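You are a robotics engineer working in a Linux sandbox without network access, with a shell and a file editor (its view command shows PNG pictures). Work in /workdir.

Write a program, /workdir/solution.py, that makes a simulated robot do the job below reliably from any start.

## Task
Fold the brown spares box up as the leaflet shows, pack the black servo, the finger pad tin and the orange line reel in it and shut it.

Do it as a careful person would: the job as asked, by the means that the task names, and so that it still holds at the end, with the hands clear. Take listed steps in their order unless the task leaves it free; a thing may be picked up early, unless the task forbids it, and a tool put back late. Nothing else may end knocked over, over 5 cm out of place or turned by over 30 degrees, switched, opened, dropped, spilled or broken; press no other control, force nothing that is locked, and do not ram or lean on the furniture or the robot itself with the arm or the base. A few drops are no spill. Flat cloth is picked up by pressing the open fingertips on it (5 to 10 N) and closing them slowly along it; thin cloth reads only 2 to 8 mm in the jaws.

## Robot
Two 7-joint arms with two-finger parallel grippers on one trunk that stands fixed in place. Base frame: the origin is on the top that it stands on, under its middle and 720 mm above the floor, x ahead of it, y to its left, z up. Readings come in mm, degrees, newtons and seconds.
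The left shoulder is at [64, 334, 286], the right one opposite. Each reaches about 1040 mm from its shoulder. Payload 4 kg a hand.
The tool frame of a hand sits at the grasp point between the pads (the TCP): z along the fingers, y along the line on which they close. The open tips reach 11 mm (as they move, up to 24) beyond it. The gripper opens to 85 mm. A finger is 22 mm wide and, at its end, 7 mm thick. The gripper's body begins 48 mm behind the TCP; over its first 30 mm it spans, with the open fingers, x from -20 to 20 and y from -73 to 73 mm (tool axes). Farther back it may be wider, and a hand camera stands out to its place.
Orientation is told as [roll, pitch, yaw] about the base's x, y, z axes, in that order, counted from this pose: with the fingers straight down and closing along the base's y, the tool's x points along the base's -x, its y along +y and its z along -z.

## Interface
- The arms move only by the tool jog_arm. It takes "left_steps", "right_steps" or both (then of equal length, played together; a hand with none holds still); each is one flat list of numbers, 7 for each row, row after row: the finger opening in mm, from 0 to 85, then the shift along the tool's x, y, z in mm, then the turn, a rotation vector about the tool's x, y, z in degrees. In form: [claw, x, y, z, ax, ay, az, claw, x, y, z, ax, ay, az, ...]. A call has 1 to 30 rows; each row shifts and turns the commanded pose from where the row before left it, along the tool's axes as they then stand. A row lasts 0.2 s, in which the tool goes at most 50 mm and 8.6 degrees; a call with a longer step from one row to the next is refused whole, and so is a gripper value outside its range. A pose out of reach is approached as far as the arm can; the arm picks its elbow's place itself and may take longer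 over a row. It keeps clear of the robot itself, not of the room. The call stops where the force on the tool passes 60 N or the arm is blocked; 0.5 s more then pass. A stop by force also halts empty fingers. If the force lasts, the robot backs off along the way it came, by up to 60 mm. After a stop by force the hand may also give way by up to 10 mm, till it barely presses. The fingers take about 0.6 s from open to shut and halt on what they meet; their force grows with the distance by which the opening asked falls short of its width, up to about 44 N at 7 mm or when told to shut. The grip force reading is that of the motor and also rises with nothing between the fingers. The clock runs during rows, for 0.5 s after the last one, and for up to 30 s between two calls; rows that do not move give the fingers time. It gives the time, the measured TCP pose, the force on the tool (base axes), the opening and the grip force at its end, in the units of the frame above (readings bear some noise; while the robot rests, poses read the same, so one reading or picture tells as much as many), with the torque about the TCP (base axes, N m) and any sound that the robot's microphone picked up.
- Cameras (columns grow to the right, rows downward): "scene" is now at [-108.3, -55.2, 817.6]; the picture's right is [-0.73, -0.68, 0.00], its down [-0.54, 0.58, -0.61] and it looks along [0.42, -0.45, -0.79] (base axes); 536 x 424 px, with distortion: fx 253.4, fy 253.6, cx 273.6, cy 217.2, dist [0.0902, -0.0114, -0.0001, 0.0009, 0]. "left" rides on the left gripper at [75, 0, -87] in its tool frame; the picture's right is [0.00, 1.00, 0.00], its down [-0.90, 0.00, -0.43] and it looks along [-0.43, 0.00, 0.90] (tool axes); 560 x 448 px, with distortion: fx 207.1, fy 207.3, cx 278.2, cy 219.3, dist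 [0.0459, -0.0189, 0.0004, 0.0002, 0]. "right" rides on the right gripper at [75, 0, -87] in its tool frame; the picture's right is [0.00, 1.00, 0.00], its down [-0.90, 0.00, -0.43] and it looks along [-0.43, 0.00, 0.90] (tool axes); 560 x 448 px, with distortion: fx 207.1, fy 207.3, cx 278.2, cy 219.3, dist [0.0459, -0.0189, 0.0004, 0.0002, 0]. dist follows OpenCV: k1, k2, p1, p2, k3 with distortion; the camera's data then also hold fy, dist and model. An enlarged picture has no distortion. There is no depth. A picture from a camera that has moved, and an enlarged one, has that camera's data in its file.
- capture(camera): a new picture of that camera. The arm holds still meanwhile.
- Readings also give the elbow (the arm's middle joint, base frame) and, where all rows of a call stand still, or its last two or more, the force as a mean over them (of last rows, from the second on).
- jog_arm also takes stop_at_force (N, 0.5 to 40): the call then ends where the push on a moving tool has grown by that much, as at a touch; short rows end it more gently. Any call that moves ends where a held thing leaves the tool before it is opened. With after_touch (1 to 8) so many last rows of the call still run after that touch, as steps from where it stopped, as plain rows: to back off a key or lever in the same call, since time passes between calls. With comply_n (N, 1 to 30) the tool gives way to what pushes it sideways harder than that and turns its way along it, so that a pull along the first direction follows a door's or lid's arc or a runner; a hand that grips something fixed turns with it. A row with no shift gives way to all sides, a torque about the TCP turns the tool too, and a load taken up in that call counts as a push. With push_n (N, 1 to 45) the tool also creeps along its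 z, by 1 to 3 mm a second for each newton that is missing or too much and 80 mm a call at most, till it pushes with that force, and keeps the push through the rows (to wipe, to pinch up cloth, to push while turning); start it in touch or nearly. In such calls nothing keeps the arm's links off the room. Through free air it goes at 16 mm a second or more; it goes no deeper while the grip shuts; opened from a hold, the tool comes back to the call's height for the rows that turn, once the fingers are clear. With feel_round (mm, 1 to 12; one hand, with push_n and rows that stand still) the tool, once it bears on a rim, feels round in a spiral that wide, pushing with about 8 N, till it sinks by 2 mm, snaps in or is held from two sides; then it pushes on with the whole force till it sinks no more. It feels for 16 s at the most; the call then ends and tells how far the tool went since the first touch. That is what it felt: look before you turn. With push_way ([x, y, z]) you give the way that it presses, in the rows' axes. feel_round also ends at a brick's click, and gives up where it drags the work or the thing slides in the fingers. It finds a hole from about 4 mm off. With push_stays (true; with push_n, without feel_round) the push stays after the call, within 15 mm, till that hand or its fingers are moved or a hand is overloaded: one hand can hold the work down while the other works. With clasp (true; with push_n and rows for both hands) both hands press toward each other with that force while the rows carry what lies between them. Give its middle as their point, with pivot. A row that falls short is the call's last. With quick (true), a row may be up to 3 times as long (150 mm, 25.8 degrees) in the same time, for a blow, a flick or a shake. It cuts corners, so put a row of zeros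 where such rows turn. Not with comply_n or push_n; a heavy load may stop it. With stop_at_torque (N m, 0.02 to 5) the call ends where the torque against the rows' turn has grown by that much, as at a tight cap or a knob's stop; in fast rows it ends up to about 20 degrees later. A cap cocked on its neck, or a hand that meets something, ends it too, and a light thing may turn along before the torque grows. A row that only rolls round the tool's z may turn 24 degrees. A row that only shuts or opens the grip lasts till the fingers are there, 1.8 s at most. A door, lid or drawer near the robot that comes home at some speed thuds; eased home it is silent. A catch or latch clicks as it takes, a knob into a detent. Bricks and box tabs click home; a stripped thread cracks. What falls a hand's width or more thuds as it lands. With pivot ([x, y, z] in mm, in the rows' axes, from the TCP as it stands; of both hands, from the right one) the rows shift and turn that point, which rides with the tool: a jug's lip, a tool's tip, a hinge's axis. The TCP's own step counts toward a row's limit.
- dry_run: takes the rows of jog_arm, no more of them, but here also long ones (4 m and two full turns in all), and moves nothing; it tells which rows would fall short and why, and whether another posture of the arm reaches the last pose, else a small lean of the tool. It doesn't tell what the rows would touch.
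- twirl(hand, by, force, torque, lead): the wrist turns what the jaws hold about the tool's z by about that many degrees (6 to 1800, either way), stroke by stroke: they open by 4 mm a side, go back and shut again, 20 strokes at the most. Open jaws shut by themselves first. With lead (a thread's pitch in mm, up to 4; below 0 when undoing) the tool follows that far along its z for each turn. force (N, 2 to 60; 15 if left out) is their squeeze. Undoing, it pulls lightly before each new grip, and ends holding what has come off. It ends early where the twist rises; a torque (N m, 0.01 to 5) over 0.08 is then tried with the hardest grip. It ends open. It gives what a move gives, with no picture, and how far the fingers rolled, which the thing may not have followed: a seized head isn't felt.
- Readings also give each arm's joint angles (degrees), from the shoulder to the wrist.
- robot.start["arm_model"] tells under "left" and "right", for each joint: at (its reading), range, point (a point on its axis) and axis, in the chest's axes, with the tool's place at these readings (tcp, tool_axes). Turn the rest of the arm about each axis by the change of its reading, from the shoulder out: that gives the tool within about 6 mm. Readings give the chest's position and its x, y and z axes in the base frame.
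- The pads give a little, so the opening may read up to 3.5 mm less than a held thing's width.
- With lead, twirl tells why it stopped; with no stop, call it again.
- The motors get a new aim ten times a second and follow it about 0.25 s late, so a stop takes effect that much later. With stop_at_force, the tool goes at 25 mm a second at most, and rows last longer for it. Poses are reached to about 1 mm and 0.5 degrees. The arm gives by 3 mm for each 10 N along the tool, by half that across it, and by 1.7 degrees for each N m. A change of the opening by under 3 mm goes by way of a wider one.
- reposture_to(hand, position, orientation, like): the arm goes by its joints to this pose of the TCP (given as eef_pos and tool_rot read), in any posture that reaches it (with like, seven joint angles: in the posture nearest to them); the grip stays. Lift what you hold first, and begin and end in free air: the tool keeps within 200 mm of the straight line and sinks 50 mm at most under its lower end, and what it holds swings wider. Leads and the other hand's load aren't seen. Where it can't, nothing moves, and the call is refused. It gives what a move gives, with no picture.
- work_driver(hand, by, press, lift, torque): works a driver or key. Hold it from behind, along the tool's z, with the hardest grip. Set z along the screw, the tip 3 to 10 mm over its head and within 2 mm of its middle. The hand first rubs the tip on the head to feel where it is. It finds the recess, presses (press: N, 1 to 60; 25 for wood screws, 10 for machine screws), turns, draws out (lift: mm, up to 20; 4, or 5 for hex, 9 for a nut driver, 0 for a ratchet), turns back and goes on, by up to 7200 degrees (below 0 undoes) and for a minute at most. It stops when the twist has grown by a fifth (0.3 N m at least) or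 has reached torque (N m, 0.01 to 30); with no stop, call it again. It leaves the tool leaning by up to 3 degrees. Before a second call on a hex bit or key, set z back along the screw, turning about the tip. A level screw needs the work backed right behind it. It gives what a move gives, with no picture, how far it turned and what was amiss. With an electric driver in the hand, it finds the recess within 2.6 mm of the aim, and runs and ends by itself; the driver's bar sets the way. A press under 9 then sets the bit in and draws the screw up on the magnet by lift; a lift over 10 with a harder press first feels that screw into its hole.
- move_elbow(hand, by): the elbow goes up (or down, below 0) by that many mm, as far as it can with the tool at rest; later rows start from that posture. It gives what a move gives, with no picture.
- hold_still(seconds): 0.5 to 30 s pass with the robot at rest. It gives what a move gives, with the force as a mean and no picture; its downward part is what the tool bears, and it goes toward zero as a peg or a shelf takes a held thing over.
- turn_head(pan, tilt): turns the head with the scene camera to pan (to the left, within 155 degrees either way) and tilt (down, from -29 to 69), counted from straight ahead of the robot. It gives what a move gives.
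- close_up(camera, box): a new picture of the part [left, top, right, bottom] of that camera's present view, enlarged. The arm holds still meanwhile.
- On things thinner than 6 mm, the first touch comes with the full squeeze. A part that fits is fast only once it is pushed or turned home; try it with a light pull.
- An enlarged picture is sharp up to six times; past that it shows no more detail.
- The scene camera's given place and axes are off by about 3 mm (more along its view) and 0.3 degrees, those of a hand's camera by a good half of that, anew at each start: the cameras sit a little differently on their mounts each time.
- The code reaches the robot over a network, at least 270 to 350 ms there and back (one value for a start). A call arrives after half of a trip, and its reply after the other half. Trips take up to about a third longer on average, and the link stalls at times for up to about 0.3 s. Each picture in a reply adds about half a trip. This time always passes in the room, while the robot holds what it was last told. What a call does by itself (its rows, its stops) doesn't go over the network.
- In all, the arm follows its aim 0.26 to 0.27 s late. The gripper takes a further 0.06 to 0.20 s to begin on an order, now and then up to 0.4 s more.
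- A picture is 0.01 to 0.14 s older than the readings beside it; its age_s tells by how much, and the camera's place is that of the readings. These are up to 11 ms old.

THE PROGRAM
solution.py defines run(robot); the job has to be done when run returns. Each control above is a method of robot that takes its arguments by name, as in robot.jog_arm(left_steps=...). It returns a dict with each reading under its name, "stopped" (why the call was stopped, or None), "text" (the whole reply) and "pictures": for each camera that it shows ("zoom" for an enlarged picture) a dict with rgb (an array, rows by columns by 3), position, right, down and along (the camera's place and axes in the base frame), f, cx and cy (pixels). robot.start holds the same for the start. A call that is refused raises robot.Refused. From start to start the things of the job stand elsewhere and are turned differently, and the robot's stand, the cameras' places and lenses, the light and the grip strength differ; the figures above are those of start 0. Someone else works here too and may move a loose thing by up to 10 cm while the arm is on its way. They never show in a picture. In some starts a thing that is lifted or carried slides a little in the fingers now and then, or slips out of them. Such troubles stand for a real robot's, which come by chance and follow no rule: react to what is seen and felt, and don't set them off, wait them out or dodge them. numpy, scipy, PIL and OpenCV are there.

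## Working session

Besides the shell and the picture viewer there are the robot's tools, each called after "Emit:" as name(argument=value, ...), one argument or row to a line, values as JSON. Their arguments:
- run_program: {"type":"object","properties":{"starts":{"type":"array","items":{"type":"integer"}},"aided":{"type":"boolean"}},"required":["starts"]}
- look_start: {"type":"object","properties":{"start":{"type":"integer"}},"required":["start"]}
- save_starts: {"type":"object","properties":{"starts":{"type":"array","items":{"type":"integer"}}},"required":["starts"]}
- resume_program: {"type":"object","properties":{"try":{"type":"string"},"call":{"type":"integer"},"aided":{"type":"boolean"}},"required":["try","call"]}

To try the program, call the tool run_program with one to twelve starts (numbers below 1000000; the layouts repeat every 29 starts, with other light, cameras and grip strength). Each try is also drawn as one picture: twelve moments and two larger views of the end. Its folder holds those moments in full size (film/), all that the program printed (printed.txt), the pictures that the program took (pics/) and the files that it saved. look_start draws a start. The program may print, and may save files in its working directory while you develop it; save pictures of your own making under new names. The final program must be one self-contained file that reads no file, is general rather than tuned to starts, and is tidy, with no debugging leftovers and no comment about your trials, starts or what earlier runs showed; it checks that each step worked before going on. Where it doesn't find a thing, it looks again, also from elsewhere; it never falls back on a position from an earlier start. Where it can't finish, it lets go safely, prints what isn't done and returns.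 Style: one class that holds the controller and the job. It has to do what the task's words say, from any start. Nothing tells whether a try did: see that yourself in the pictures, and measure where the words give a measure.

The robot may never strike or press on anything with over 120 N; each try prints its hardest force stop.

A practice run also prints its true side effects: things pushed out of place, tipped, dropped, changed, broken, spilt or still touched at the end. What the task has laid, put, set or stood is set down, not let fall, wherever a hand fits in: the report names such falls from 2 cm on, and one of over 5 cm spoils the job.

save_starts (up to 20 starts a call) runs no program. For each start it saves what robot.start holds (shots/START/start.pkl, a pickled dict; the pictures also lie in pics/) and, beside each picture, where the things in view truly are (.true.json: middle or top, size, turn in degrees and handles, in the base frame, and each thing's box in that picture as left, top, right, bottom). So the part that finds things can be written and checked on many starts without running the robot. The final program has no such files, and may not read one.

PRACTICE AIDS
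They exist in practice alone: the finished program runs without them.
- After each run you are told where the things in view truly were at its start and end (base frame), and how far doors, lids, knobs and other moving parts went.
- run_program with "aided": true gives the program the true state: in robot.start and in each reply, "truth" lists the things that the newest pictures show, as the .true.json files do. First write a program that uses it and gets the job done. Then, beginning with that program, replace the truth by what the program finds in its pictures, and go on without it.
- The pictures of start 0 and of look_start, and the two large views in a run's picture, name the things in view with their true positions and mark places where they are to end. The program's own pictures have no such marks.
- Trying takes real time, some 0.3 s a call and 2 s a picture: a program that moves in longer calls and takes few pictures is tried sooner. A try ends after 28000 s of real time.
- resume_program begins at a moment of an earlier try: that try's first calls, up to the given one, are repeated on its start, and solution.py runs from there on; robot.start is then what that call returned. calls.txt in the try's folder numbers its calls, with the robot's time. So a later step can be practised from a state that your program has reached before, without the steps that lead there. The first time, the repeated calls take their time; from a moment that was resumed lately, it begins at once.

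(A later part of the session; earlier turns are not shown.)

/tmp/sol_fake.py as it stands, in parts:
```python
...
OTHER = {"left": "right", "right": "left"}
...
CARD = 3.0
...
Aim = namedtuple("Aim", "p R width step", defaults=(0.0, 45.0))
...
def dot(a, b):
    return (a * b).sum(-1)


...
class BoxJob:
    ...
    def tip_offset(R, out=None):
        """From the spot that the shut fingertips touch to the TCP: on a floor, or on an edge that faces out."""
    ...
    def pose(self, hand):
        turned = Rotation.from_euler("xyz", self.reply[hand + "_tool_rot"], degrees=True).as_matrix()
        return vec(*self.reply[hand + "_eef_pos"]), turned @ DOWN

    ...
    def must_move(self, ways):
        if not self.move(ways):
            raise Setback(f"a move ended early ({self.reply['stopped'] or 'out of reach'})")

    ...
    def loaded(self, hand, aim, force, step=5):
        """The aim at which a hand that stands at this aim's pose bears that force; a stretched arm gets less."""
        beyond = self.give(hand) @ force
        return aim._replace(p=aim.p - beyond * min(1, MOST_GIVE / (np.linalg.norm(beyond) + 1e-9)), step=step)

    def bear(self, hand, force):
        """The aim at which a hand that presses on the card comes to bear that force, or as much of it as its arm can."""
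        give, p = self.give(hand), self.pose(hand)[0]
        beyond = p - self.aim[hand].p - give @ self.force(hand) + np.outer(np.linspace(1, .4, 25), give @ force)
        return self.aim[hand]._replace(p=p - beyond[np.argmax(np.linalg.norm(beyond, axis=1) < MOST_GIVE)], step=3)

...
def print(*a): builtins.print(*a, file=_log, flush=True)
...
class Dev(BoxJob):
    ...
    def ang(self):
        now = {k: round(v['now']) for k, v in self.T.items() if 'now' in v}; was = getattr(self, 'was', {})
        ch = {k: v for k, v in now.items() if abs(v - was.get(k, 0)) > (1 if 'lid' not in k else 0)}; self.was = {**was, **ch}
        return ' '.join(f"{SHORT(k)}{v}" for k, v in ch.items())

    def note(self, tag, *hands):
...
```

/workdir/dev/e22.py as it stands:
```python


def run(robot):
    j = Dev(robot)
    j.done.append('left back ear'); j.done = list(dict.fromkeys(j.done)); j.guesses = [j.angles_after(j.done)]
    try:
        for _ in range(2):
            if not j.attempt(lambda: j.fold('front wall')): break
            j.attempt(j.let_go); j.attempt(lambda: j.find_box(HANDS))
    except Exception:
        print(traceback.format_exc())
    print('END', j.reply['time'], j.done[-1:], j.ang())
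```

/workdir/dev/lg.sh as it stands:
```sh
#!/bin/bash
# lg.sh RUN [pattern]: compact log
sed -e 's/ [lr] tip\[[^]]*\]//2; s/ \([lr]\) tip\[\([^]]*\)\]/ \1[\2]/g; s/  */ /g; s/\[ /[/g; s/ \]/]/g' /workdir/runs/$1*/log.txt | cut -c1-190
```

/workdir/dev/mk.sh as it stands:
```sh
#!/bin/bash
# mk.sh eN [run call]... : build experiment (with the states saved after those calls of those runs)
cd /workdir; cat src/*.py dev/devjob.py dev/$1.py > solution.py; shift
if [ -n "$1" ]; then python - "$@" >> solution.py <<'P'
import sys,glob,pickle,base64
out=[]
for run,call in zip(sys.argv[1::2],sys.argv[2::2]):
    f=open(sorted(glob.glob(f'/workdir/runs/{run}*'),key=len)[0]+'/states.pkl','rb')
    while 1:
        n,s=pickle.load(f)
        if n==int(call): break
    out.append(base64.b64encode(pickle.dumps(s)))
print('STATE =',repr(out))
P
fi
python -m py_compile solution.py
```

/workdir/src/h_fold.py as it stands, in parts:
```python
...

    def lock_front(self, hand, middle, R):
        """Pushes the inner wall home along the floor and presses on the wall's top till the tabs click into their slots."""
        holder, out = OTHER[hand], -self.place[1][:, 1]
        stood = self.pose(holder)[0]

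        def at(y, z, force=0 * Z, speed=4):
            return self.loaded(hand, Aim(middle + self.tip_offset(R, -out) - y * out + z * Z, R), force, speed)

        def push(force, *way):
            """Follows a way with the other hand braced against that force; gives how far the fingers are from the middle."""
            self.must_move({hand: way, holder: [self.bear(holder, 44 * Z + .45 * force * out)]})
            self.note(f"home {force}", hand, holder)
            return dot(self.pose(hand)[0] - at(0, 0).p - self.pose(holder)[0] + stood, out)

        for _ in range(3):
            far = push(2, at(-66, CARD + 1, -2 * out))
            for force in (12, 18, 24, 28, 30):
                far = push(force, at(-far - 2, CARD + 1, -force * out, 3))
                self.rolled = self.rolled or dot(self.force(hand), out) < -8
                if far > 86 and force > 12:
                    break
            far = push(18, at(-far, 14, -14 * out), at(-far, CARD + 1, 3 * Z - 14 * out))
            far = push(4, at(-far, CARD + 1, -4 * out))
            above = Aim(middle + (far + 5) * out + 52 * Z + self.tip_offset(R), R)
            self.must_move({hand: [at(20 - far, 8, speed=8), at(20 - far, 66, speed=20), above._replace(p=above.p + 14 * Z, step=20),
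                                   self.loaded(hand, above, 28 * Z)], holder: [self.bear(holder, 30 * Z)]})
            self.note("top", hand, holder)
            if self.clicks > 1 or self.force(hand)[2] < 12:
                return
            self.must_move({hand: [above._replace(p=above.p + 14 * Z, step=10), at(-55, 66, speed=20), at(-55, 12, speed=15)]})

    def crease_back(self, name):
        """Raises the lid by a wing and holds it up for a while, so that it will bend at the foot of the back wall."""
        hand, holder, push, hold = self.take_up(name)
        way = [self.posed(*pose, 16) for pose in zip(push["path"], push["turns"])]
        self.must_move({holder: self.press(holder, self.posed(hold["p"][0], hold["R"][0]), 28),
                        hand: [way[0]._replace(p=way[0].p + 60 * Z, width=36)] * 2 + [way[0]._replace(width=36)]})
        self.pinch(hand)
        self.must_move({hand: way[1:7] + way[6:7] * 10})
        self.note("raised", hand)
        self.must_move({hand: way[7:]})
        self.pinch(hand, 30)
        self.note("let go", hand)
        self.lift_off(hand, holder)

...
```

```bash
cd /workdir; python - <<'P'
p='src/h_fold.py'; s=open(p).read()
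a=s.index('    def lock_front'); b=s.index('    def crease_back')
s=s[:a]+'''    def lock_front(self, hand, middle, R):
        """Pushes the inner wall home along the floor and presses on the wall's top till the tabs click into their slots."""
        holder, out = OTHER[hand], -self.place[1][:, 1]
        origin, stood = middle + self.tip_offset(R, -out), self.pose(holder)[0]

        def at(far, z, force=0 * Z, speed=4):
            return self.loaded(hand, Aim(origin + far * out + z * Z, R), force, speed)

        def push(far, force, *heights):
            """Pushes outward with the other hand braced; gives how far the fingers have come, and how far the box has."""
            self.must_move({hand: [at(far, z, -force * out) for z in heights or [CARD + 1]],
                            holder: [self.bear(holder, 46 * Z + .45 * force * out)]})
            self.note(f"home {force}", hand, holder)
            return dot(self.pose(hand)[0] - origin, out), dot(self.pose(holder)[0] - stood, out)

        far, slid = push(66, 2)
        for _ in range(3):
            for force in (16, 22, 26, 26, 26, 26):
                before, (far, slid) = far - slid, push(far + 3, force)
                self.rolled = self.rolled or dot(self.force(hand), out) < -8
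                if far - slid > 100 or far - slid > max(82, before - 9) and far - slid < before + 2:
                    break
            far, slid = push(far, 6, 12, CARD)
            above = Aim(middle + (far + 5) * out + 52 * Z + self.tip_offset(R), R)
            self.must_move({hand: [at(far - 18, 8, speed=8), at(far - 18, 66, speed=20), above._replace(p=above.p + 14 * Z, step=20),
                                   self.loaded(hand, above, 30 * Z)], holder: [self.bear(holder, 30 * Z)]})
            self.note("top", hand, holder)
            if self.clicks > 1 or self.force(hand)[2] < 12:
                return
            self.must_move({hand: [above._replace(p=above.p + 14 * Z, step=10), at(far - 32, 66, speed=20), at(far - 32, 12, speed=15)]})

'''+s[b:]
s=s.replace("if far - slid > 100 or far - slid > max(82, before - 9) and far - slid < before + 2:","if far - slid > 100 or 82 < far - slid < before + 2:")
open(p,'w').write(s)
P
cat > dev/e24.py <<'P'


def run(robot):
    j = Dev(robot)
    fold = j.fold
    def upto(name):
        if 'front wall' in j.done: raise KeyboardInterrupt
        fold(name)
        if 'front wall' in j.done: raise KeyboardInterrupt
    j.fold = upto
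    try:
        j.run()
    except KeyboardInterrupt: pass
    except Exception:
        print(traceback.format_exc())
    print('END', j.reply['time'], j.done[-1:], j.ang())
P
sed -n 1,3p dev/e21.py; bash dev/mk.sh e21; cp solution.py /tmp/sol_fake.py; rm -f /tmp/fake*/plan.pkl; SOL=/tmp/sol_fake.py timeout 500 python dev/fake.py "[15]" | tail -3; sed -i 's/j.done.append(.left back ear.); j.done = list(dict.fromkeys(j.done)); j.guesses = \[j.angles_after(j.done)\]/&; globals()["FIRM_REACH"] = 900/' dev/e22.py; bash dev/mk.sh e22 047_start15 166 047_start3 154
```

```text
MOST_FAILS = 1


== 15 end 503.90000000000015 ['lid'] setbacks 0
```

Emit:
resume_program(
  try="047_start15",
  call=166,
  aided=true,
)

```text
start 15: the program ran to its end; ended at 521 s after 44 calls; force stops 0; side effects: none; picture: runs/056_start15/film.png
truly, at the start (base frame, mm): brown spares box middle [242.0, -196.0, 2.0], turned 78.0 degrees; black servo middle [244.0, -458.0, 10.0], turned -44.0 degrees; brown spares box inside top [240.0, -196.0, 3.0], turned 78.0 degrees; finger pad tin middle [419.0, -571.0, 10.0], turned 59.0 degrees; orange line reel middle [443.0, -476.0, 10.0], turned 94.0 degrees; leaflet middle [425.0, 27.0, 133.0], turned -45.0 degrees; brown spares box right front ear middle [386.0, -108.0, 2.0], turned to -0.0 degrees (shut 90.0, open 0.0); brown spares box right side middle [266.0, -82.0, 2.0], turned to 0.0 degrees (shut 90.0, open 0.0); brown spares box inner wall middle [415.0, -233.0, 2.0], turned to 0.0 degrees (shut 90.0, open 0.0); brown spares box wall top middle [388.0, -227.0, 2.0], turned to -0.0 degrees (shut 90.0, open 0.0); brown spares box left front ear middle [337.0, -335.0, 2.0], turned to -0.0 degrees (shut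 90.0, open 0.0); brown spares box front wall middle [360.0, -221.0, 2.0], turned to -0.0 degrees (shut 90.0, open 0.0); brown spares box right back ear middle [148.0, -57.0, 2.0], turned to 0.0 degrees (shut 90.0, open 0.0); brown spares box left side middle [218.0, -310.0, 2.0], turned to 0.0 degrees (shut 90.0, open 0.0); brown spares box back wall middle [123.0, -171.0, 2.0], turned to -0.0 degrees (shut 90.0, open 0.0); brown spares box right lid wing middle [29.0, -42.0, 2.0], turned to 0.0 degrees (shut 90.0, open 0.0)
truly, at the end (base frame, mm): brown spares box middle [566.0, -365.0, 2.0], turned 83.0 degrees; black servo middle [457.0, -668.0, 10.0], turned -32.0 degrees; brown spares box inside top [565.0, -365.0, 3.0], turned 83.0 degrees; finger pad tin middle [372.0, -610.0, 10.0], turned 58.0 degrees; brown spares box inner wall middle [670.0, -378.0, 55.0], turned to 68.4 degrees (shut 90.0, open 0.0); brown spares box right back ear middle [479.0, -288.0, 28.0], turned to 82.7 degrees (shut 90.0, open 0.0); brown spares box wall top middle [692.0, -381.0, 44.0], turned to 38.9 degrees (shut 90.0, open 0.0); brown spares box back wall middle [446.0, -350.0, 2.0], turned to 0.0 degrees (shut 90.0, open 0.0); brown spares box left back ear middle [462.0, -420.0, 29.0], turned to 82.1 degrees (shut 90.0, open 0.0); brown spares box front wall middle [677.0, -379.0, 21.0], turned to 52.1 degrees (shut 90.0, open 0.0); brown spares box left front ear middle [654.0, -442.0, 29.0], turned to 84.3 degrees (shut 90.0, open 0.0); brown spares box right front ear middle [670.0, -313.0, 28.0], turned to 84.2 degrees (shut 90.0, open 0.0); brown spares box left side middle [555.0, -459.0, 26.0], turned to 84.0 degrees (shut 90.0, open 0.0); brown spares box right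 side middle [578.0, -273.0, 26.0], turned to 85.9 degrees (shut 90.0, open 0.0); brown spares box lid middle [331.0, -336.0, 2.0], turned to -0.0 degrees (shut 90.0, open 0.0); brown spares box right lid wing middle [341.0, -230.0, 2.0], turned to 0.1 degrees (shut 90.0, open 0.0)
truly, parts that move: brown spares box right front ear turns from 90 (shut) to 0 (open) degrees: -0 at the start, -0 to 101.1 on the way, 84.2 at the end; brown spares box right side turns from 90 (shut) to 0 (open) degrees: 0 at the start, 0 to 88.3 on the way, 85.9 at the end; brown spares box inner wall turns from 90 (shut) to 0 (open) degrees: 0 at the start, 0 to 118.9 on the way, 68.4 at the end; brown spares box wall top turns from 90 (shut) to 0 (open) degrees: -0 at the start, -0 to 69.6 on the way, 38.9 at the end; brown spares box left front ear turns from 90 (shut) to 0 (open) degrees: -0 at the start, -0 to 105.9 on the way, 84.3 at the end; brown spares box front wall turns from 90 (shut) to 0 (open) degrees: -0 at the start, -0 to 91.5 on the way, 52.1 at the end; brown spares box right back ear turns from 90 (shut) to 0 (open) degrees: 0 at the start, 0 to 83 on the way, 82.7 at the end; brown spares box left side turns from 90 (shut) to 0 (open) degrees: 0 at the start, 0 to 88.3 on the way, 84 at the end
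```

```bash
cd /workdir; dev/lg.sh 056
```

```text
170 418 box [434.1 -347.9 81.9] moved 47.5 err [0.3 0.8] -0.1 
175 429 box [436.1 -348.9 81.6] moved 2.5 err [-0.9 -1.3] -0.4 
175 429 STEP FW 12 right at [-3. -222.] -90 [-7, -1] hold [7. 67.] 179 [17, 5]
176 434 . down: r[1.3 -219.1 0.4] e[1 -1 5] F[-1 2 4] e[-6 -4 33] F[6 5 30] | RFE81 LS74 LBE82 
177 436 . push: r[0.6 -208.5 0.1] e[0 -6 7] F[1 -8 3] e[-11 -2 33] F[2 6 29] | 
178 440 . pried: r[0.5 -199. 30.6] e[0 -8 8] F[-1 -13 5] e[-11 -2 33] F[1 7 31] | IW18 WT19 
179 446 . lifted: r[1.1 -179.1 44.5] e[1 -4 4] F[1 -4 4] e[-10 -4 33] F[0 4 29] | IW20 WT40 FW6 
180 451 . upright: r[0.6 -155.2 35.2] e[0 -4 3] F[0 -6 1] e[-10 -4 33] F[0 5 28] | IW17 WT66 FW12 
181 456 . rolled: r[1.4 -64.8 69.5] e[1 -1 1] F[0 -2 2] e[-10 -4 33] F[1 5 28] | RFE98 RS83 IW12 WT54 LFE105 FW91 LS79 
182 458 . over: r[0.3 -49. 55.5] e[0 -3 4] F[0 -3 7] e[-10 -4 33] F[1 4 28] | RFE100 IW33 LS83 
184 462 . home 2: r[0.6 -54.6 5.9] e[1 -1 0] F[0 3 0] e[-10 -7 33] F[0 1 28] | RFE89 RS87 IW82 WT69 LFE89 FW88 LS87 
185 464 . home 16: r[-0.2 -65. 6.2] e[0 2 -3] F[0 5 -3] e[-8 -11 33] F[0 -4 26] | IW98 
186 466 . home 22: r[-0.1 -76.5 7.8] e[1 5 -3] F[-1 11 0] e[-7 -13 32] F[-2 -6 24] | IW110 FW90 
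187 467 . home 26: r[1.4 -83.5 7.3] e[2 12 -4] F[1 22 1] e[-5 -19 32] F[-2 -13 22] | | box [1. -6.] 0.4 
188 469 . home 6: r[1.5 -84.4 8.] e[2 3 2] F[-2 12 10] e[-8 -11 33] F[1 -4 25] | | box [1. -7.] 0.4 
189 473 . top: r[0.5 -94.2 33.1] e[1 -1 -1] F[0 0 1] e[-10 -8 34] F[-1 0 28] | RFE83 IW61 WT37 LFE84 FW40 LS84 | box [1. -7.] 0.4 
192 476 box [445.6 -348.4 82.1] moved 9.6 err [-0.3 -3.8] 0.1 WT53/37 IW39/61
192 476 . done front wall: | 
 in fold
192 476 . setback: the front wall did not stay folded: | 
194 476 box [446.1 -348.9 82.1] moved 0.7 err [-0.8 -4.4] 0.1 FW47/40 WT54/37 IW38/61
198 491 box [445.1 -349.4 82.1] moved 1.1 err [-1.4 -3.5] 0.1 FW48/40 WT52/37 IW38/61
198 491 STEP FW 4 right at [-3. -222.] -90 [-7, -1] hold [7. 67.] 179 [17, 5]
200 502 . upright: r[1.1 -112.5 51.4] e[1 -2 0] F[0 -2 0] e[-6 -6 33] F[6 6 31] | RFE88 RS84 LFE88 FW81 
201 505 . rolled: r[0.8 -76.3 55.9] e[1 -5 6] F[1 -4 7] e[-6 -6 33] F[5 5 30] | RFE101 IW52 WT45 LFE99 FW91 
202 508 . over: r[0.7 -54. 42.3] e[1 -2 0] F[1 3 2] e[-7 -6 33] F[6 5 29] | RFE89 IW77 LFE89 FW86 
204 511 . home 2: r[0.4 -58.4 4.1] e[0 -2 -2] F[0 3 0] e[-8 -8 34] F[3 1 28] | RS87 IW105 WT52 FW89 LS87 
205 513 . home 16: r[0.5 -66.8 3.4] e[1 4 -6] F[-1 10 -2] e[-7 -12 32] F[0 -2 25] | IW112 WT56 
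206 514 . home 22: r[0.3 -77. 7.7] e[1 7 -3] F[1 18 4] e[-6 -15 32] F[-1 -7 24] | IW119 WT61 
207 STOP jog_arm stopped in row 4 (left hand): the arm was blocked; the commanded pose is now the measured one
 in must_move < push < lock_front < roll_front < fold
207 517 . setback: a move ended early (stopped in row 4 (left hand): the arm was blocked; the commanded pose is now the measured one): | IW110 WT58 | box [0. -18.] 0.9 
210 520 box [483.1 -355.4 82.8] moved 38.5 err [-0.7 -0.5] -0.2 WT56/39 IW47/68
END 519.9 ['left back ear'] RFE84 IW68 WT39 LFE84 FW52 LS84
```

```bash
cd /workdir; ls; wc -l src/*.py dev/*.py; cat src/a_head.py src/b_init.py
```

```text
__pycache__
dev
pics
runs
shots
solution.py
src
start0
   152 src/a_head.py
    20 src/b_init.py
   278 src/c_plan.py
   296 src/d_see.py
   230 src/e_move.py
   148 src/f_carry.py
   144 src/g_drag.py
   107 src/g_place.py
   247 src/h_fold.py
    95 src/i_job.py
    83 dev/base.py
    27 dev/calls.py
   171 dev/devjob.py
    25 dev/e1.py
     6 dev/e10.py
    15 dev/e11.py
    13 dev/e12.py
    26 dev/e13.py
    25 dev/e14.py
    34 dev/e2.py
    11 dev/e20.py
    11 dev/e21.py
    12 dev/e22.py
    23 dev/e23.py
    16 dev/e24.py
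    12 dev/e3.py
    25 dev/e4.py
    28 dev/e5.py
    16 dev/e6.py
    25 dev/e7.py
    16 dev/e8.py
    13 dev/e9.py
    13 dev/e9f.py
    33 dev/fake.py
    33 dev/kin.py
     8 dev/last.py
    37 dev/maps.py
    13 dev/off.py
    32 dev/ortho.py
    34 dev/replay.py
    11 dev/sheet.py
  2564 total
"""Folds the spares box, packs the servo, the tin and the reel in it and shuts it.

Lengths are in mm, angles in degrees, forces in N. The box frame has its origin in the
middle of the box floor, x to the right, y toward the lid and z up.
"""
import itertools
from collections import namedtuple

import cv2
import numpy as np
from scipy.spatial.transform import Rotation

X, Y, Z = np.eye(3)
DOWN = np.diag([-1.0, 1.0, -1.0])
HANDS = ("left", "right")
OTHER = {"left": "right", "right": "left"}

# Arm and hand. Balls are x, y, z, radius in the tool frame; the first four are the fingers.
UPPER_ARM, FOREARM, WRIST_TO_TCP = 421.0, 314.0, 309.5
TIP = np.array([11.0, 6.3, 24.2])
HAND_BALLS = np.array([
    (0, 3, 12, 13), (0, -3, 12, 13), (0, 3, -8, 15), (0, -3, -8, 15),
    (0, 20, -28, 20), (0, -20, -28, 20), (0, 42, -58, 24), (0, -42, -58, 24),
    (0, 0, -62, 26), (0, 0, -105, 43), (77, 0, -95, 24), (-40, 0, -95, 25), (0, 0, -155, 45),
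    (50, 0, -152, 31), (0, 0, -205, 46), (0, 0, -258, 47), (0, 0, -310, 50)], float)
BALL_SPREAD = np.array([.5, -.5, .5, -.5, .45, -.45, .12, -.12] + [0] * 9)

# The leaflet stands as an A: half its length, half its foot, how far its ridge is set back, and its height.
LEAFLET = (210.0, 96.5, 45.0, 265.0)

# How far things stand out from the upper part of the back wall, and how high a hand waits over the card.
PEGS, HOVER = 120.0, 60.0

# The things to pack: name -> (width in the jaws, radius that it takes up, height).
SERVO, REEL, TIN = "black servo", "orange line reel", "finger pad tin"
ITEMS = {SERVO: (39.0, 32.0, 20.0), TIN: (49.0, 24.5, 19.0), REEL: (50.0, 25.0, 19.0)}
ITEM_COLOURS = {SERVO: ("purple", .12), REEL: ("orange", .12), TIN: ("white", .3)}
SERVO_BLOCKS = ((20, -18.5, 18.5), (27, 8, 10.5))

# How far a hand may be held back from its aim before its arm counts as blocked,
# and how far from its shoulder it can still press hard within that.
MOST_GIVE, FIRM_REACH = 36.0, 700.0

# The blank: panel -> (parent, a point of its crease, direction away from the parent, outline).
CARD = 3.0
PANELS = {
    "floor": (None, (0, 0), (0, 1), [(-91.5, -96.5), (91.5, -96.5), (91.5, 96.5), (-91.5, 96.5)]),
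    "front wall": ("floor", (0, -96.5), (0, -1), [(-93, -96.5), (-93, -145.7), (93, -145.7), (93, -96.5)]),
    "wall top": ("front wall", (0, -145.7), (0, -1), [(-91, -145.7), (-88.5, -152.3), (88.5, -152.3), (91, -145.7)]),
    "inner wall": ("wall top", (0, -152.3), (0, -1), [(-88.5, -152.3), (-86, -199.2), (86, -199.2), (88.5, -152.3)]),
    "back wall": ("floor", (0, 96.5), (0, 1), [(-91.5, 96.5), (91.5, 96.5), (91.5, 145.9), (-91.5, 145.9)]),
    "lid": ("back wall", (0, 145.9), (0, 1), [(-88, 145.9), (88, 145.9), (88, 329), (-88, 329)]),
    "lid flap": ("lid", (0, 329), (0, 1), [(-83, 329), (83, 329), (72, 371), (-72, 371)]),
}
for _name, _s in (("right", 1), ("left", -1)):
    for _panel, _parent, _point, _out, _outline in (
            ("side", "floor", (91.5, 0), (1, 0), [(91.5, -93.3), (140.7, -93.3), (140.7, 93.3), (91.5, 93.3)]),
            ("front ear", _name + " side", (116.5, -93.3), (0, -1),
             [(94.5, -93.3), (94.5, -153), (128, -153), (138.5, -133), (138.5, -93.3)]),
            ("back ear", _name + " side", (116.5, 93.3), (0, 1),
             [(94.5, 93.3), (138.5, 93.3), (138.5, 130), (128, 149.5), (94.5, 149.5)]),
            ("lid wing", "lid", (87.5, 250), (1, 0),
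             [(87.5, 152), (103, 156), (117, 167), (126, 182), (129, 197), (129, 307), (87.5, 323)])):
        PANELS[f"{_name} {_panel}"] = (_parent, (_s * _point[0], _point[1]), (_s * _out[0], _out[1]),
                                       [(_s * x, y) for x, y in _outline][::_s])

# Each panel as points along its edges, on both faces.
PANEL_POINTS = {
    name: np.array([(*point, z) for a, b in zip(outline, outline[1:] + outline[:1]) for z in (0, CARD)
                    for point in np.linspace(a, b, int(np.hypot(*np.subtract(a, b)) / 50) + 1, endpoint=False)])
    for name, (_, _, _, outline) in PANELS.items()}

# The folds in the leaflet's order; within a stage the order is free.
STAGES = (("right side", "left side"), ("right front ear", "left front ear", "right back ear", "left back ear"),
          ("front wall",), ("right lid wing", "left lid wing", "lid flap"), ("back wall",), ("lid",))
TRAY = ("right side", "left side", "right front ear", "left front ear", "front wall", "wall top", "inner wall")

# The angles at which a step leaves the panels that it moves.
FOLDED = {"front wall": dict.fromkeys(TRAY, 90), "lid flap": {"lid flap": 58}, "back wall": {"back wall": 24, "lid": 5},
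          "lid": dict.fromkeys(("back wall", "lid", "lid flap"), 90)}
for _name in ("right", "left"):
    _ears = _name + " front ear", _name + " back ear"
    FOLDED[_name + " side"] = {_name + " side": 85, **dict.fromkeys(_ears, -37)}
    FOLDED.update({_ear: {_ear: 86} for _ear in _ears}, **{_name + " lid wing": {_name + " lid wing": 100}})

# How far a flap is bent over and for how many rows it is held there, and the least angle at which a panel counts as folded.
OVERBEND = {"side": (161, 0), "wing": (176, 7), "flap": (110, 0)}
LEAST_ANGLE = {"side": 68, "ear": 45, "front wall": 75, "wing": 72, "flap": 35, "back wall": 11, "lid": 80}

# Where the things go in the box frame: clear of the wings, of the flap and of the finger that holds the floor.
PACKED = {SERVO: (0, 50, CARD), TIN: (-34, -6, CARD), REEL: (34, -6, CARD)}

PRY = 38
# The fingertips' ways over the front strip: y, z, and the forces that they bear outward and upward.
# The first lifts it lightly, so that it breaks at the crease nearer to the front wall and its tabs will reach the floor.
ROLL_START = ((-206, 24, 0, 0), (-206, 0, 0, 4), (-199, 0, 12, 3), (-198, 6, 10, -3), (-195, 15, 8, -3), (-188, 27, 5, -2),
              (-178, 36, 4, -1), (-168, 41, 3, 0))
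ROLL_OVER = ((-208, 36, 0, 0), (-206, 3, 0, 0), (-195, 3, 6, 0), (-188, 13, 8, 0), (-172, 23, 6, 0), (-145, 33, 6, 0), (-136, 46, 5, 0),
             (-124, 56, 4, 0), (-108, 64, 3, 1), (-92, 69, 3, 1), (-74, 71, 2, 2), (-56, 70, 2, 2), (-44, 66, 1, 3), (-38, 54, 1, 4))
ROLL_AGAIN = ((-175, 50, 0, 0), (-160, 25, 0, 0), (-130, 30, 2, 0), (-115, 38, 3, 0), (-103, 46, 3, 0), (-101, 51, 3, 0), (-96, 55, 3, 2),
              (-88, 56, 3, 5), (-76, 55, 3, 5), (-62, 54, 2, 5), (-48, 52, 1, 5), (-42, 46, 0, 5))
ROLL_DOWN = ((-38, 38, 0, 5), (-41, 22, -2, 4), (-42, 12, -2, 2))

# The angles of front wall, wall top and inner wall to which the strip springs back from a roll that has failed.
SPRUNG = ((8, 40, 8), (45, 32, 14), (48, 52, 38))

# The fingertips' way behind the lid: y, z, and how far above them the lid's end lies on the fingers.
BEHIND_LID = np.array([
    (350, 180, 0), (348, 38, 0), (321, 38, 24), (296, 94, 24), (258, 140, 24), (209, 175, 24),
    (154, 192, 24), (93, 190, 0), (50, 175, 0), (24, 146, 0), (22, 110, 0), (44, 78, 0), (68, 63, 0)], float)

# Where a hand is told to be, how wide, and the longest shift in a row on the way there.
Aim = namedtuple("Aim", "p R width step", defaults=(0.0, 45.0))


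def vec(*parts):
    return np.array(parts, float)


def unit(v):
    return v / np.maximum(np.linalg.norm(v, axis=-1, keepdims=True), 1e-9)


def turn(axis, angle):
    """Rotation matrices about an axis; axis and angle may be stacks."""
    return Rotation.from_rotvec(unit(np.asarray(axis, float)) * np.radians(angle)[..., None]).as_matrix()


def dot(a, b):
    return (a * b).sum(-1)


def apply(R, v):
    return (R @ v[..., None])[..., 0]


def wrap(angle):
    return (angle + 180) % 360 - 180


def heading_of(axes):
    return np.degrees(np.arctan2(axes[1, 0], axes[0, 0]))


def finger_reach(width):
    """How far the fingertips reach beyond the TCP at that opening."""
    return np.sqrt(57.5 ** 2 - (width / 2 - 5.5) ** 2) - 33


class Setback(Exception):
    """A step did not work out this time."""


class BoxJob:
    """Controls both arms and does the job."""

    def __init__(self, robot):
        self.robot = robot
        self.reply = start = robot.start
        self.chest, self.arm_model = np.array(start["chest position"]), start["arm_model"]
        self.shoulder = {hand: self.chest + vec(*self.arm_model[hand]["point"][0][:2], 0) for hand in HANDS}
        self.head = head = np.array(start["pictures"]["scene"]["position"])
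        self.posts = [(s * (1, 1, 0), s, 52) for s in self.shoulder.values()]
        self.posts += [(vec(0, 0, 0), vec(0, 0, 90), 50), (vec(-10, 0, 110), vec(35, 0, 110), 40),
                       (vec(0, 0, 110), head * .7, 25), (head * .7, head, 45)]
        self.radii = np.r_[HAND_BALLS[:, 3], [47] * 3, [52] * 4]
        self.table = self.leaflet = self.place = None
        self.shaped = None, None
        self.angles, self.items, self.steps, self.scores, self.done = {}, {}, {}, {}, []
        self.carrying = self.pinching = None
        self.guesses, self.clicks, self.rolled = [{}], 0, False
        self.aim = {hand: Aim(*self.pose(hand), min(start[hand + "_gripper_width"], 85.0)) for hand in HANDS}
```

```bash
cd /workdir; cat src/h_fold.py src/i_job.py
```

```text
    # ------------------------------------------------------------------ folding

    def posed(self, p, R, step=45.0):
        """The aim for a tool pose that is given in the box frame."""
        return Aim(self.place[0] + self.place[1] @ p, self.place[1] @ R, 0.0, step)

    def take_up(self, name):
        """Chooses how to do a step here, brings both hands over it and looks where the box now is.

        Gives the pushing hand, the holding hand, and the push and the hold in the box frame.
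        """
        step = self.step_for(name, self.done)
        for _ in range(3):
            score, hand, i, j = self.rate_step(step, self.place, 0.0)
            if score < 0:
                raise Setback(f"the hands cannot both reach the {name}")
            push, hold = ({key: value[k] for key, value in ways.items() if np.ndim(value)}
                          for ways, k in ((step["push"], i), (step["hold"], j)))
            goals = {hand: (push["p"][0], push["R"][0]), OTHER[hand]: (hold["p"][0] + HOVER * Z, hold["R"][0])}
            self.bring({h: self.posed(*pose) for h, pose in goals.items()})
            self.find_box(HANDS)
            if all(np.linalg.norm(self.posed(*pose).p - self.aim[h].p) < 14 for h, pose in goals.items()):
                self.expect(name)
                return hand, OTHER[hand], push, hold
        raise Setback("the box did not stay where it was seen")

    def expect(self, name):
        """Sets the guesses for the next look: the step has worked, has got part of the way, or has done nothing."""
        now, before, after = self.guesses[0], self.angles_after(self.done), self.angles_after(self.done + [name])
        changed = {panel: (before.get(panel, 0), angle) for panel, angle in after.items() if before.get(panel) != angle}
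        self.guesses = [{**now, **{panel: a + share * (b - a) for panel, (a, b) in changed.items()}} for share in (1, .52, 0)]
        if name == "front wall":
            self.guesses[1:2] = [{**self.guesses[1], **dict(zip(TRAY[4:], angles))} for angles in SPRUNG]

    def feel_edge(self, hand, held, edge, R, out, squeeze, room=9):
        """Sets the fingertips on the table and pushes them against the card; gives how far its edge is from where it was thought."""
        holder, found = OTHER[hand], np.zeros(3)

        def at(r, force, step):
            return self.loaded(hand, Aim(edge + found + r * out, R), force, step)

        self.must_move({holder: self.press(holder, held, 38), hand: [Aim(edge + (room + 2) * out + 8 * Z, R, 0, 25), at(room, 6 * Z, 4)]})
        for _ in range(3):
            if self.force(hand)[2] > 3:
                break
            found[2] -= 2
            self.must_move({hand: [at(room, 6 * Z, 4)]})
        self.note("down", hand, holder)
        level = self.pose(hand)[0][2] - edge[2]
        brace = self.bear(holder, 38 * Z - .6 * squeeze * out)
        for _ in range(3):
            self.must_move({hand: [at(0, 5 * Z + out, 4), at(0, 4 * Z + squeeze * out, 3)], holder: [self.aim[holder]] * 3 + [brace]})
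            self.note("push", hand, holder)
            found += dot(self.pose(hand)[0] - edge - found, out) * out
            if dot(self.force(hand), out) > .55 * squeeze:
                return vec(*found[:2], level)
        raise Setback("the card's edge was not felt")

    def pry(self, hand, held, crease, R, out, depth, angle, squeeze):
        """Lifts a flap by friction on its edge; gives its crease as it was felt."""
        crease, way = crease + self.feel_edge(hand, held, crease + depth * out, R, out, squeeze), []
        for a in np.radians(np.arange(0, angle + 1, 3)):
            radial, across = np.cos(a) * out + np.sin(a) * Z, np.sin(a) * out - np.cos(a) * Z
            way.append(self.loaded(hand, Aim(crease + depth * radial, R), squeeze * radial + min(24 * a, 5) * across, 45))
        self.must_move({hand: way})
        self.note("pried", hand, OTHER[hand])
        return crease

    def fold_flap(self, name):
        """Pries a side, a wing or the flap up, gets behind its edge and pushes it right over, as it springs half back."""
        hand, holder, push, hold = self.take_up(name)
        most, dwell = next(value for key, value in OVERBEND.items() if name.endswith(key))
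        held, depth = self.posed(hold["p"][0], hold["R"][0]), push["depth"]
        out = self.place[1] @ vec(*PANELS[name][2], 0)
        spot, R = self.posed(push["spot"], push["R"][0])[:2]
        crease = self.pry(hand, held, spot + self.tip_offset(R, out), R, out, depth, 36, 18)

        def at(r, z, force=0 * Z, speed=45):
            return self.loaded(hand, Aim(crease + r * out + z * Z, R), force, speed)

        way = [at(depth + 6, .55 * depth, speed=8), at(depth + 6, 3, speed=12), at(depth - 2, 2, 12 * out, 4)]
        for a in np.radians(np.arange(20, 91, 7)):
            way.append(at(depth * np.cos(a), 2 + min(depth * (np.sin(a) - .26), depth - 17), max(12 - 5 * a, 6) * out))
        self.must_move({hand: way, holder: [self.bear(holder, 38 * Z - 5 * out)]})
        self.note("upright", hand, holder)
        way, radius = [], depth - 12
        for a in np.radians(np.linspace(100, most - 3, 6)):
            force = np.interp(a, np.radians((132, 150)), (6, 20)) if "side" in name else 6
            way.append(at(radius * np.cos(a) + 1.5 * np.sin(a), radius * np.sin(a) + 1.5 - 1.5 * np.cos(a),
                          force * (np.sin(a) * out - np.cos(a) * Z), 8))
        for _ in range(4):
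            self.must_move({hand: way})
            corner = self.pose(hand)[0] - crease - 1.5 * Z
            reached = np.degrees(np.arctan2(corner[2], dot(corner, out))) % 360 + 2.3
            self.note(f"over {reached:.1f}", hand, holder)
            if reached > most - 2 or self.force(hand)[2] > 38:
                break
            way = [self.shifted(hand, -min(1.1 * (most - reached), 6) * Z, 4)]
        if dwell:
            self.must_move({hand: [self.aim[hand]] * dwell})
        self.lift_off(hand, holder)

    def sweep_ear(self, name):
        """Sweeps an ear right round, comes back, and nudges its side upright again."""
        hand, holder, push, hold = self.take_up(name)
        way = [self.posed(*pose) for pose in zip(push["path"], push["turns"])]
        self.must_move({holder: self.press(holder, self.posed(hold["p"][0], hold["R"][0]), 30),
                        hand: [way[0]._replace(step=15)] + way[1:] + way[-1:] * 10})
        self.note("swept", hand, holder)
        wall, out = self.posed(push["p"][-1], push["R"][-1], 20), np.sign(PANELS[name][1][0]) * self.place[1][:, 0]
        self.must_move({hand: way[-2:5:-1] + way[4:0:-3] + [wall._replace(p=wall.p + 20 * out), self.loaded(hand, wall, 6 * out, 6)]})
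        self.note("nudged", hand, holder)
        self.must_move({hand: [wall._replace(p=wall.p + 16 * out, step=10)]})
        self.lift_off(hand, holder)

    def roll_front(self, name):
        """Rolls the front strip over the ears, or raises it again if it has sprung back, and locks it."""
        hand, holder, push, hold = self.take_up(name)
        held, out = self.posed(hold["p"][0], hold["R"][0]), -self.place[1][:, 1]
        spot, R = self.posed(push["spot"], push["R"][0])[:2]
        middle = spot + self.tip_offset(R, out)

        def along(marks, speed):
            return [self.loaded(hand, Aim(middle - y * out + z * Z, R), f * out + g * Z, speed) for y, z, f, g in marks]

        if self.angles.get(name, 0) + self.angles.get("wall top", 0) < 20:
            middle = self.pry(hand, held, middle + 149 * out, R, out, 50.2, PRY, 14) - 149 * out
            self.must_move({hand: along(ROLL_START, 6), holder: [self.bear(holder, 38 * Z - 5 * out)]})
            self.note("lifted", hand, holder)
        else:
            self.must_move({holder: self.press(holder, held, 38)})
        way = along(ROLL_AGAIN if self.rolled else ROLL_OVER, 6)
        self.must_move({hand: [way[0]._replace(step=12)] + way[1:6]})
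        self.note("upright", hand, holder)
        self.must_move({hand: way[6:-2]})
        self.note("rolled", hand, holder)
        self.must_move({hand: way[-2:]})
        self.note("over", hand, holder)
        if not self.move({hand: along(ROLL_DOWN, 5)}, stop_at_force=25):
            raise Setback("the inner wall did not go down")
        self.lock_front(hand, middle - self.tip_offset(R, out), self.place[1] @ push["R"][-1])
        self.lift_off(hand, holder)

    def lock_front(self, hand, middle, R):
        """Pushes the inner wall home along the floor and presses on the wall's top till the tabs click into their slots."""
        holder, out = OTHER[hand], -self.place[1][:, 1]
        origin, stood = middle + self.tip_offset(R, -out), self.pose(holder)[0]

        def at(far, z, force=0 * Z, speed=4):
            return self.loaded(hand, Aim(origin + far * out + z * Z, R), force, speed)

        def push(far, force, *heights):
            """Pushes outward with the other hand braced; gives how far the fingers have come, and how far the box has."""
            self.must_move({hand: [at(far, z, -force * out) for z in heights or [CARD + 1]],
                            holder: [self.bear(holder, 46 * Z + .45 * force * out)]})
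            self.note(f"home {force}", hand, holder)
            return dot(self.pose(hand)[0] - origin, out), dot(self.pose(holder)[0] - stood, out)

        far, slid = push(66, 2)
        for _ in range(3):
            for force in (16, 22, 26, 26, 26, 26):
                before, (far, slid) = far - slid, push(far + 3, force)
                self.rolled = self.rolled or dot(self.force(hand), out) < -8
                if far - slid > 100 or 82 < far - slid < before + 2:
                    break
            far, slid = push(far, 6, 12, CARD)
            above = Aim(middle + (far + 5) * out + 52 * Z + self.tip_offset(R), R)
            self.must_move({hand: [at(far - 18, 8, speed=8), at(far - 18, 66, speed=20), above._replace(p=above.p + 14 * Z, step=20),
                                   self.loaded(hand, above, 30 * Z)], holder: [self.bear(holder, 30 * Z)]})
            self.note("top", hand, holder)
            if self.clicks > 1 or self.force(hand)[2] < 12:
                return
            self.must_move({hand: [above._replace(p=above.p + 14 * Z, step=10), at(far - 32, 66, speed=20), at(far - 32, 12, speed=15)]})

    def crease_back(self, name):
        """Raises the lid by a wing and holds it up for a while, so that it will bend at the foot of the back wall."""
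        hand, holder, push, hold = self.take_up(name)
        way = [self.posed(*pose, 16) for pose in zip(push["path"], push["turns"])]
        self.must_move({holder: self.press(holder, self.posed(hold["p"][0], hold["R"][0]), 28),
                        hand: [way[0]._replace(p=way[0].p + 60 * Z, width=36)] * 2 + [way[0]._replace(width=36)]})
        self.pinch(hand)
        self.must_move({hand: way[1:7] + way[6:7] * 10})
        self.note("raised", hand)
        self.must_move({hand: way[7:]})
        self.pinch(hand, 30)
        self.note("let go", hand)
        self.lift_off(hand, holder)

    def shut_lid(self, name):
        """One hand brings the lid over from behind and clamps it; the other bends the flap in behind the front wall."""
        hand, holder, push, hold = self.take_up(name)
        back = self.place[1][:, 1]
        behind, clamp = ([self.posed(*pose, 16) for pose in zip(push[part], push[part + " turns"])] for part in ("behind", "clamp"))
        stop, guide = (self.posed(hold["p"][k], hold["R"][k], 20) for k in (0, -1))

        def off(aim, shift, step=20):
            return aim._replace(p=aim.p + shift, step=step)

        def tuck(away, step=5):
            return self.loaded(holder, off(guide, -away * back), -2 * back, step)

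        self.must_move({hand: [aim._replace(step=40) for aim in behind[:2]],
                        holder: [off(stop, 35 * Z - 12 * back), off(stop, -10 * back), off(stop, 0 * Z, 5)]})
        self.note("behind", hand, holder)
        self.must_move({hand: behind[2:8]})
        self.note("raise", hand, holder)
        self.must_move({hand: behind[8:]})
        self.note("raise", hand, holder)
        self.must_move({hand: [self.loaded(hand, clamp[0], force * Z) for force in (6, 28)]})
        self.note("clamp", hand, holder)
        self.must_move({holder: [self.loaded(holder, stop, -7 * back, 2)]})
        self.note("feel", holder)
        felt = np.clip(dot(self.pose(holder)[0] - stop.p, back), -5, 5)
        guide = off(guide, felt * back)
        self.must_move({holder: [off(stop, -35 * back), off(guide, -50 * back, 30), tuck(20, 10)]})
        self.note("tuck 20", holder)
        self.must_move({holder: [tuck(0, 4)]})
        self.note("tuck 0", holder)
        self.must_move({hand: [self.loaded(hand, aim, 28 * Z) for aim in clamp[1:] for _ in range(2)],
                        holder: [tuck(0)] * 3 + [tuck(9, 1.5), tuck(25)]})
        self.note("lower", hand, holder)
        top = off(guide, 22 * back - 3 * Z)
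        self.must_move({holder: [off(guide, -25 * back + 35 * Z), off(top, 38 * Z), self.loaded(holder, top, 12 * Z)]})
        self.note("press", hand, holder)
        self.must_move({holder: [self.aim[holder]] * 10})
        self.lift_off(hand, holder)

    def fold(self, name):
        """Does a step, and looks whether the card stays as it should."""
        moves = {"front wall": self.roll_front, "back wall": self.crease_back, "lid": self.shut_lid}
        moves.get(name, self.sweep_ear if "ear" in name else self.fold_flap)(name)
        before, (worked, partly, *_) = self.as_slide(self.place), self.guesses
        self.find_box(HANDS)
        self.note("done " + name)
        if "ear" in name and self.angles[name] > 0:
            dragged = self.travel(before, self.as_slide(self.place)) > 22
            self.guesses = [partly if dragged else worked]
            self.angles[name] = self.guesses[0][name]
        if self.angles[name] < next(angle for key, angle in LEAST_ANGLE.items() if name.endswith(key)):
            raise Setback(f"the {name} did not stay folded")
        if name == "front wall" and self.clicks < 2:
            self.clicks += 1
            raise Setback("the tabs were not heard to click home")
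        self.done.append(name)
        self.guesses = [self.angles_after(self.done)]
        self.angles = {**self.guesses[0], name: self.angles[name]}

    # ------------------------------------------------------------------ the job

    def limber_up(self):
        """Lifts the hands over the leaflet's height, unwinds the wrists and takes the elbows away from the back wall."""
        ways = {}
        for hand, sign in zip(HANDS, (-1, 1)):
            (p, R, *_), shoulder, elbow = self.aim[hand], self.shoulder[hand], vec(*self.reply[hand + "_elbow"])
            p, roll = vec(*p[:2], max(p[2], LEAFLET[3] + 80)), sign * self.reply[hand + "_joint angles"][6]
            away = -np.sign(np.cross(elbow - shoulder, (*self.table[1, :2], 0))[2])
            swing = turn(Z, away * np.clip((PEGS + 70 - self.table_gaps(elbow)[1]) / 5, 0, 10))
            ways[hand] = [Aim(p, R), Aim(shoulder + swing @ (p - shoulder), swing @ turn(Z, np.clip(roll, -90, 90) - roll) @ R)]
        self.move(ways)
        for _ in range(2):
            self.raise_elbows()

    def survey(self):
        """Finds the table, the leaflet, the blank and the things."""
        if self.table is None:
            views = [self.view(picture) for picture in self.robot.start["pictures"].values()]
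            self.find_table(views)
            self.limber_up()
            views += self.look("scene")
        else:
            views = self.look(*HANDS)
            for side in (-300, 300):
                self.face(vec(350, side, 0))
                views += self.look("scene")
        self.find_table(views)
        self.find_leaflet(views)
        views = [self.crop(view) for view in views]
        _, q, _, agreed = self.fit_box(views, self.search_box(views), {}, 4, 1)
        if agreed < .8:
            raise Setback("the blank was not seen")
        self.place = self.from_slide(q)
        self.seek_items(views)

    def work(self):
        """Does all that is left to do."""
        if self.place is None:
            self.survey()
        else:
            self.face(self.place[0])
            self.find_box(("scene", *HANDS))
            if len(self.items) < len(ITEMS):
                self.seek_items(self.look("scene", *HANDS))
        plan = self.plan_work(self.as_slide(self.place), self.done, len(self.scores) + 9000)
        if plan is None:
            raise Setback("no place was found where both hands reach the card")
        unpacked = sum("back wall" not in names for _, names in itertools.takewhile(lambda leg: "back wall" not in leg[1], plan)) + 1
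        for k, (path, names) in enumerate(plan):
            self.slide_to(path[-1], names, [later for later, _ in plan[k + 1:unpacked]])
            for name in names:
                if name == "back wall":
                    self.pack()
                self.fold(name)

    def let_go(self):
        """Sets down what is carried, opens a pinch and lifts the hands that are low, the higher one first."""
        if self.carrying and self.grips():
            self.set_down(27.0)
        self.carrying = None
        if self.pinching:
            self.pinch(self.pinching, 30)
        low = sorted((hand for hand in HANDS if self.pose(hand)[0][2] < 95), key=lambda hand: -self.pose(hand)[0][2])
        if low:
            self.lift_off(*low)

    def withdraw(self):
        """Takes both hands away from the box."""
        for hand in HANDS:
            self.bring({hand: self.aside(hand, self.aim[OTHER[hand]], Aim(self.place[0] + 60 * Z, DOWN))})

    def attempt(self, action):
        """Carries out an action; gives what went wrong, or None."""
        try:
            action()
        except (Setback, self.robot.Refused) as error:
            self.note(f"setback: {error}")
            return str(error)

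    def run(self):
        for _ in range(14):
            trouble = self.attempt(self.work)
            self.attempt(self.let_go)
            if not trouble:
                break
        if self.place is not None:
            self.attempt(self.withdraw)
        if trouble:
            left = [name for names in STAGES for name in names if name not in self.done]
            loose = [name for name in ITEMS if not self.is_packed(name)]
            print(f"Not finished, as {trouble}. Not folded: {', '.join(left) or 'nothing'}. Not packed: {', '.join(loose) or 'nothing'}.")
        else:
            print("The box is folded, packed and shut.")
```

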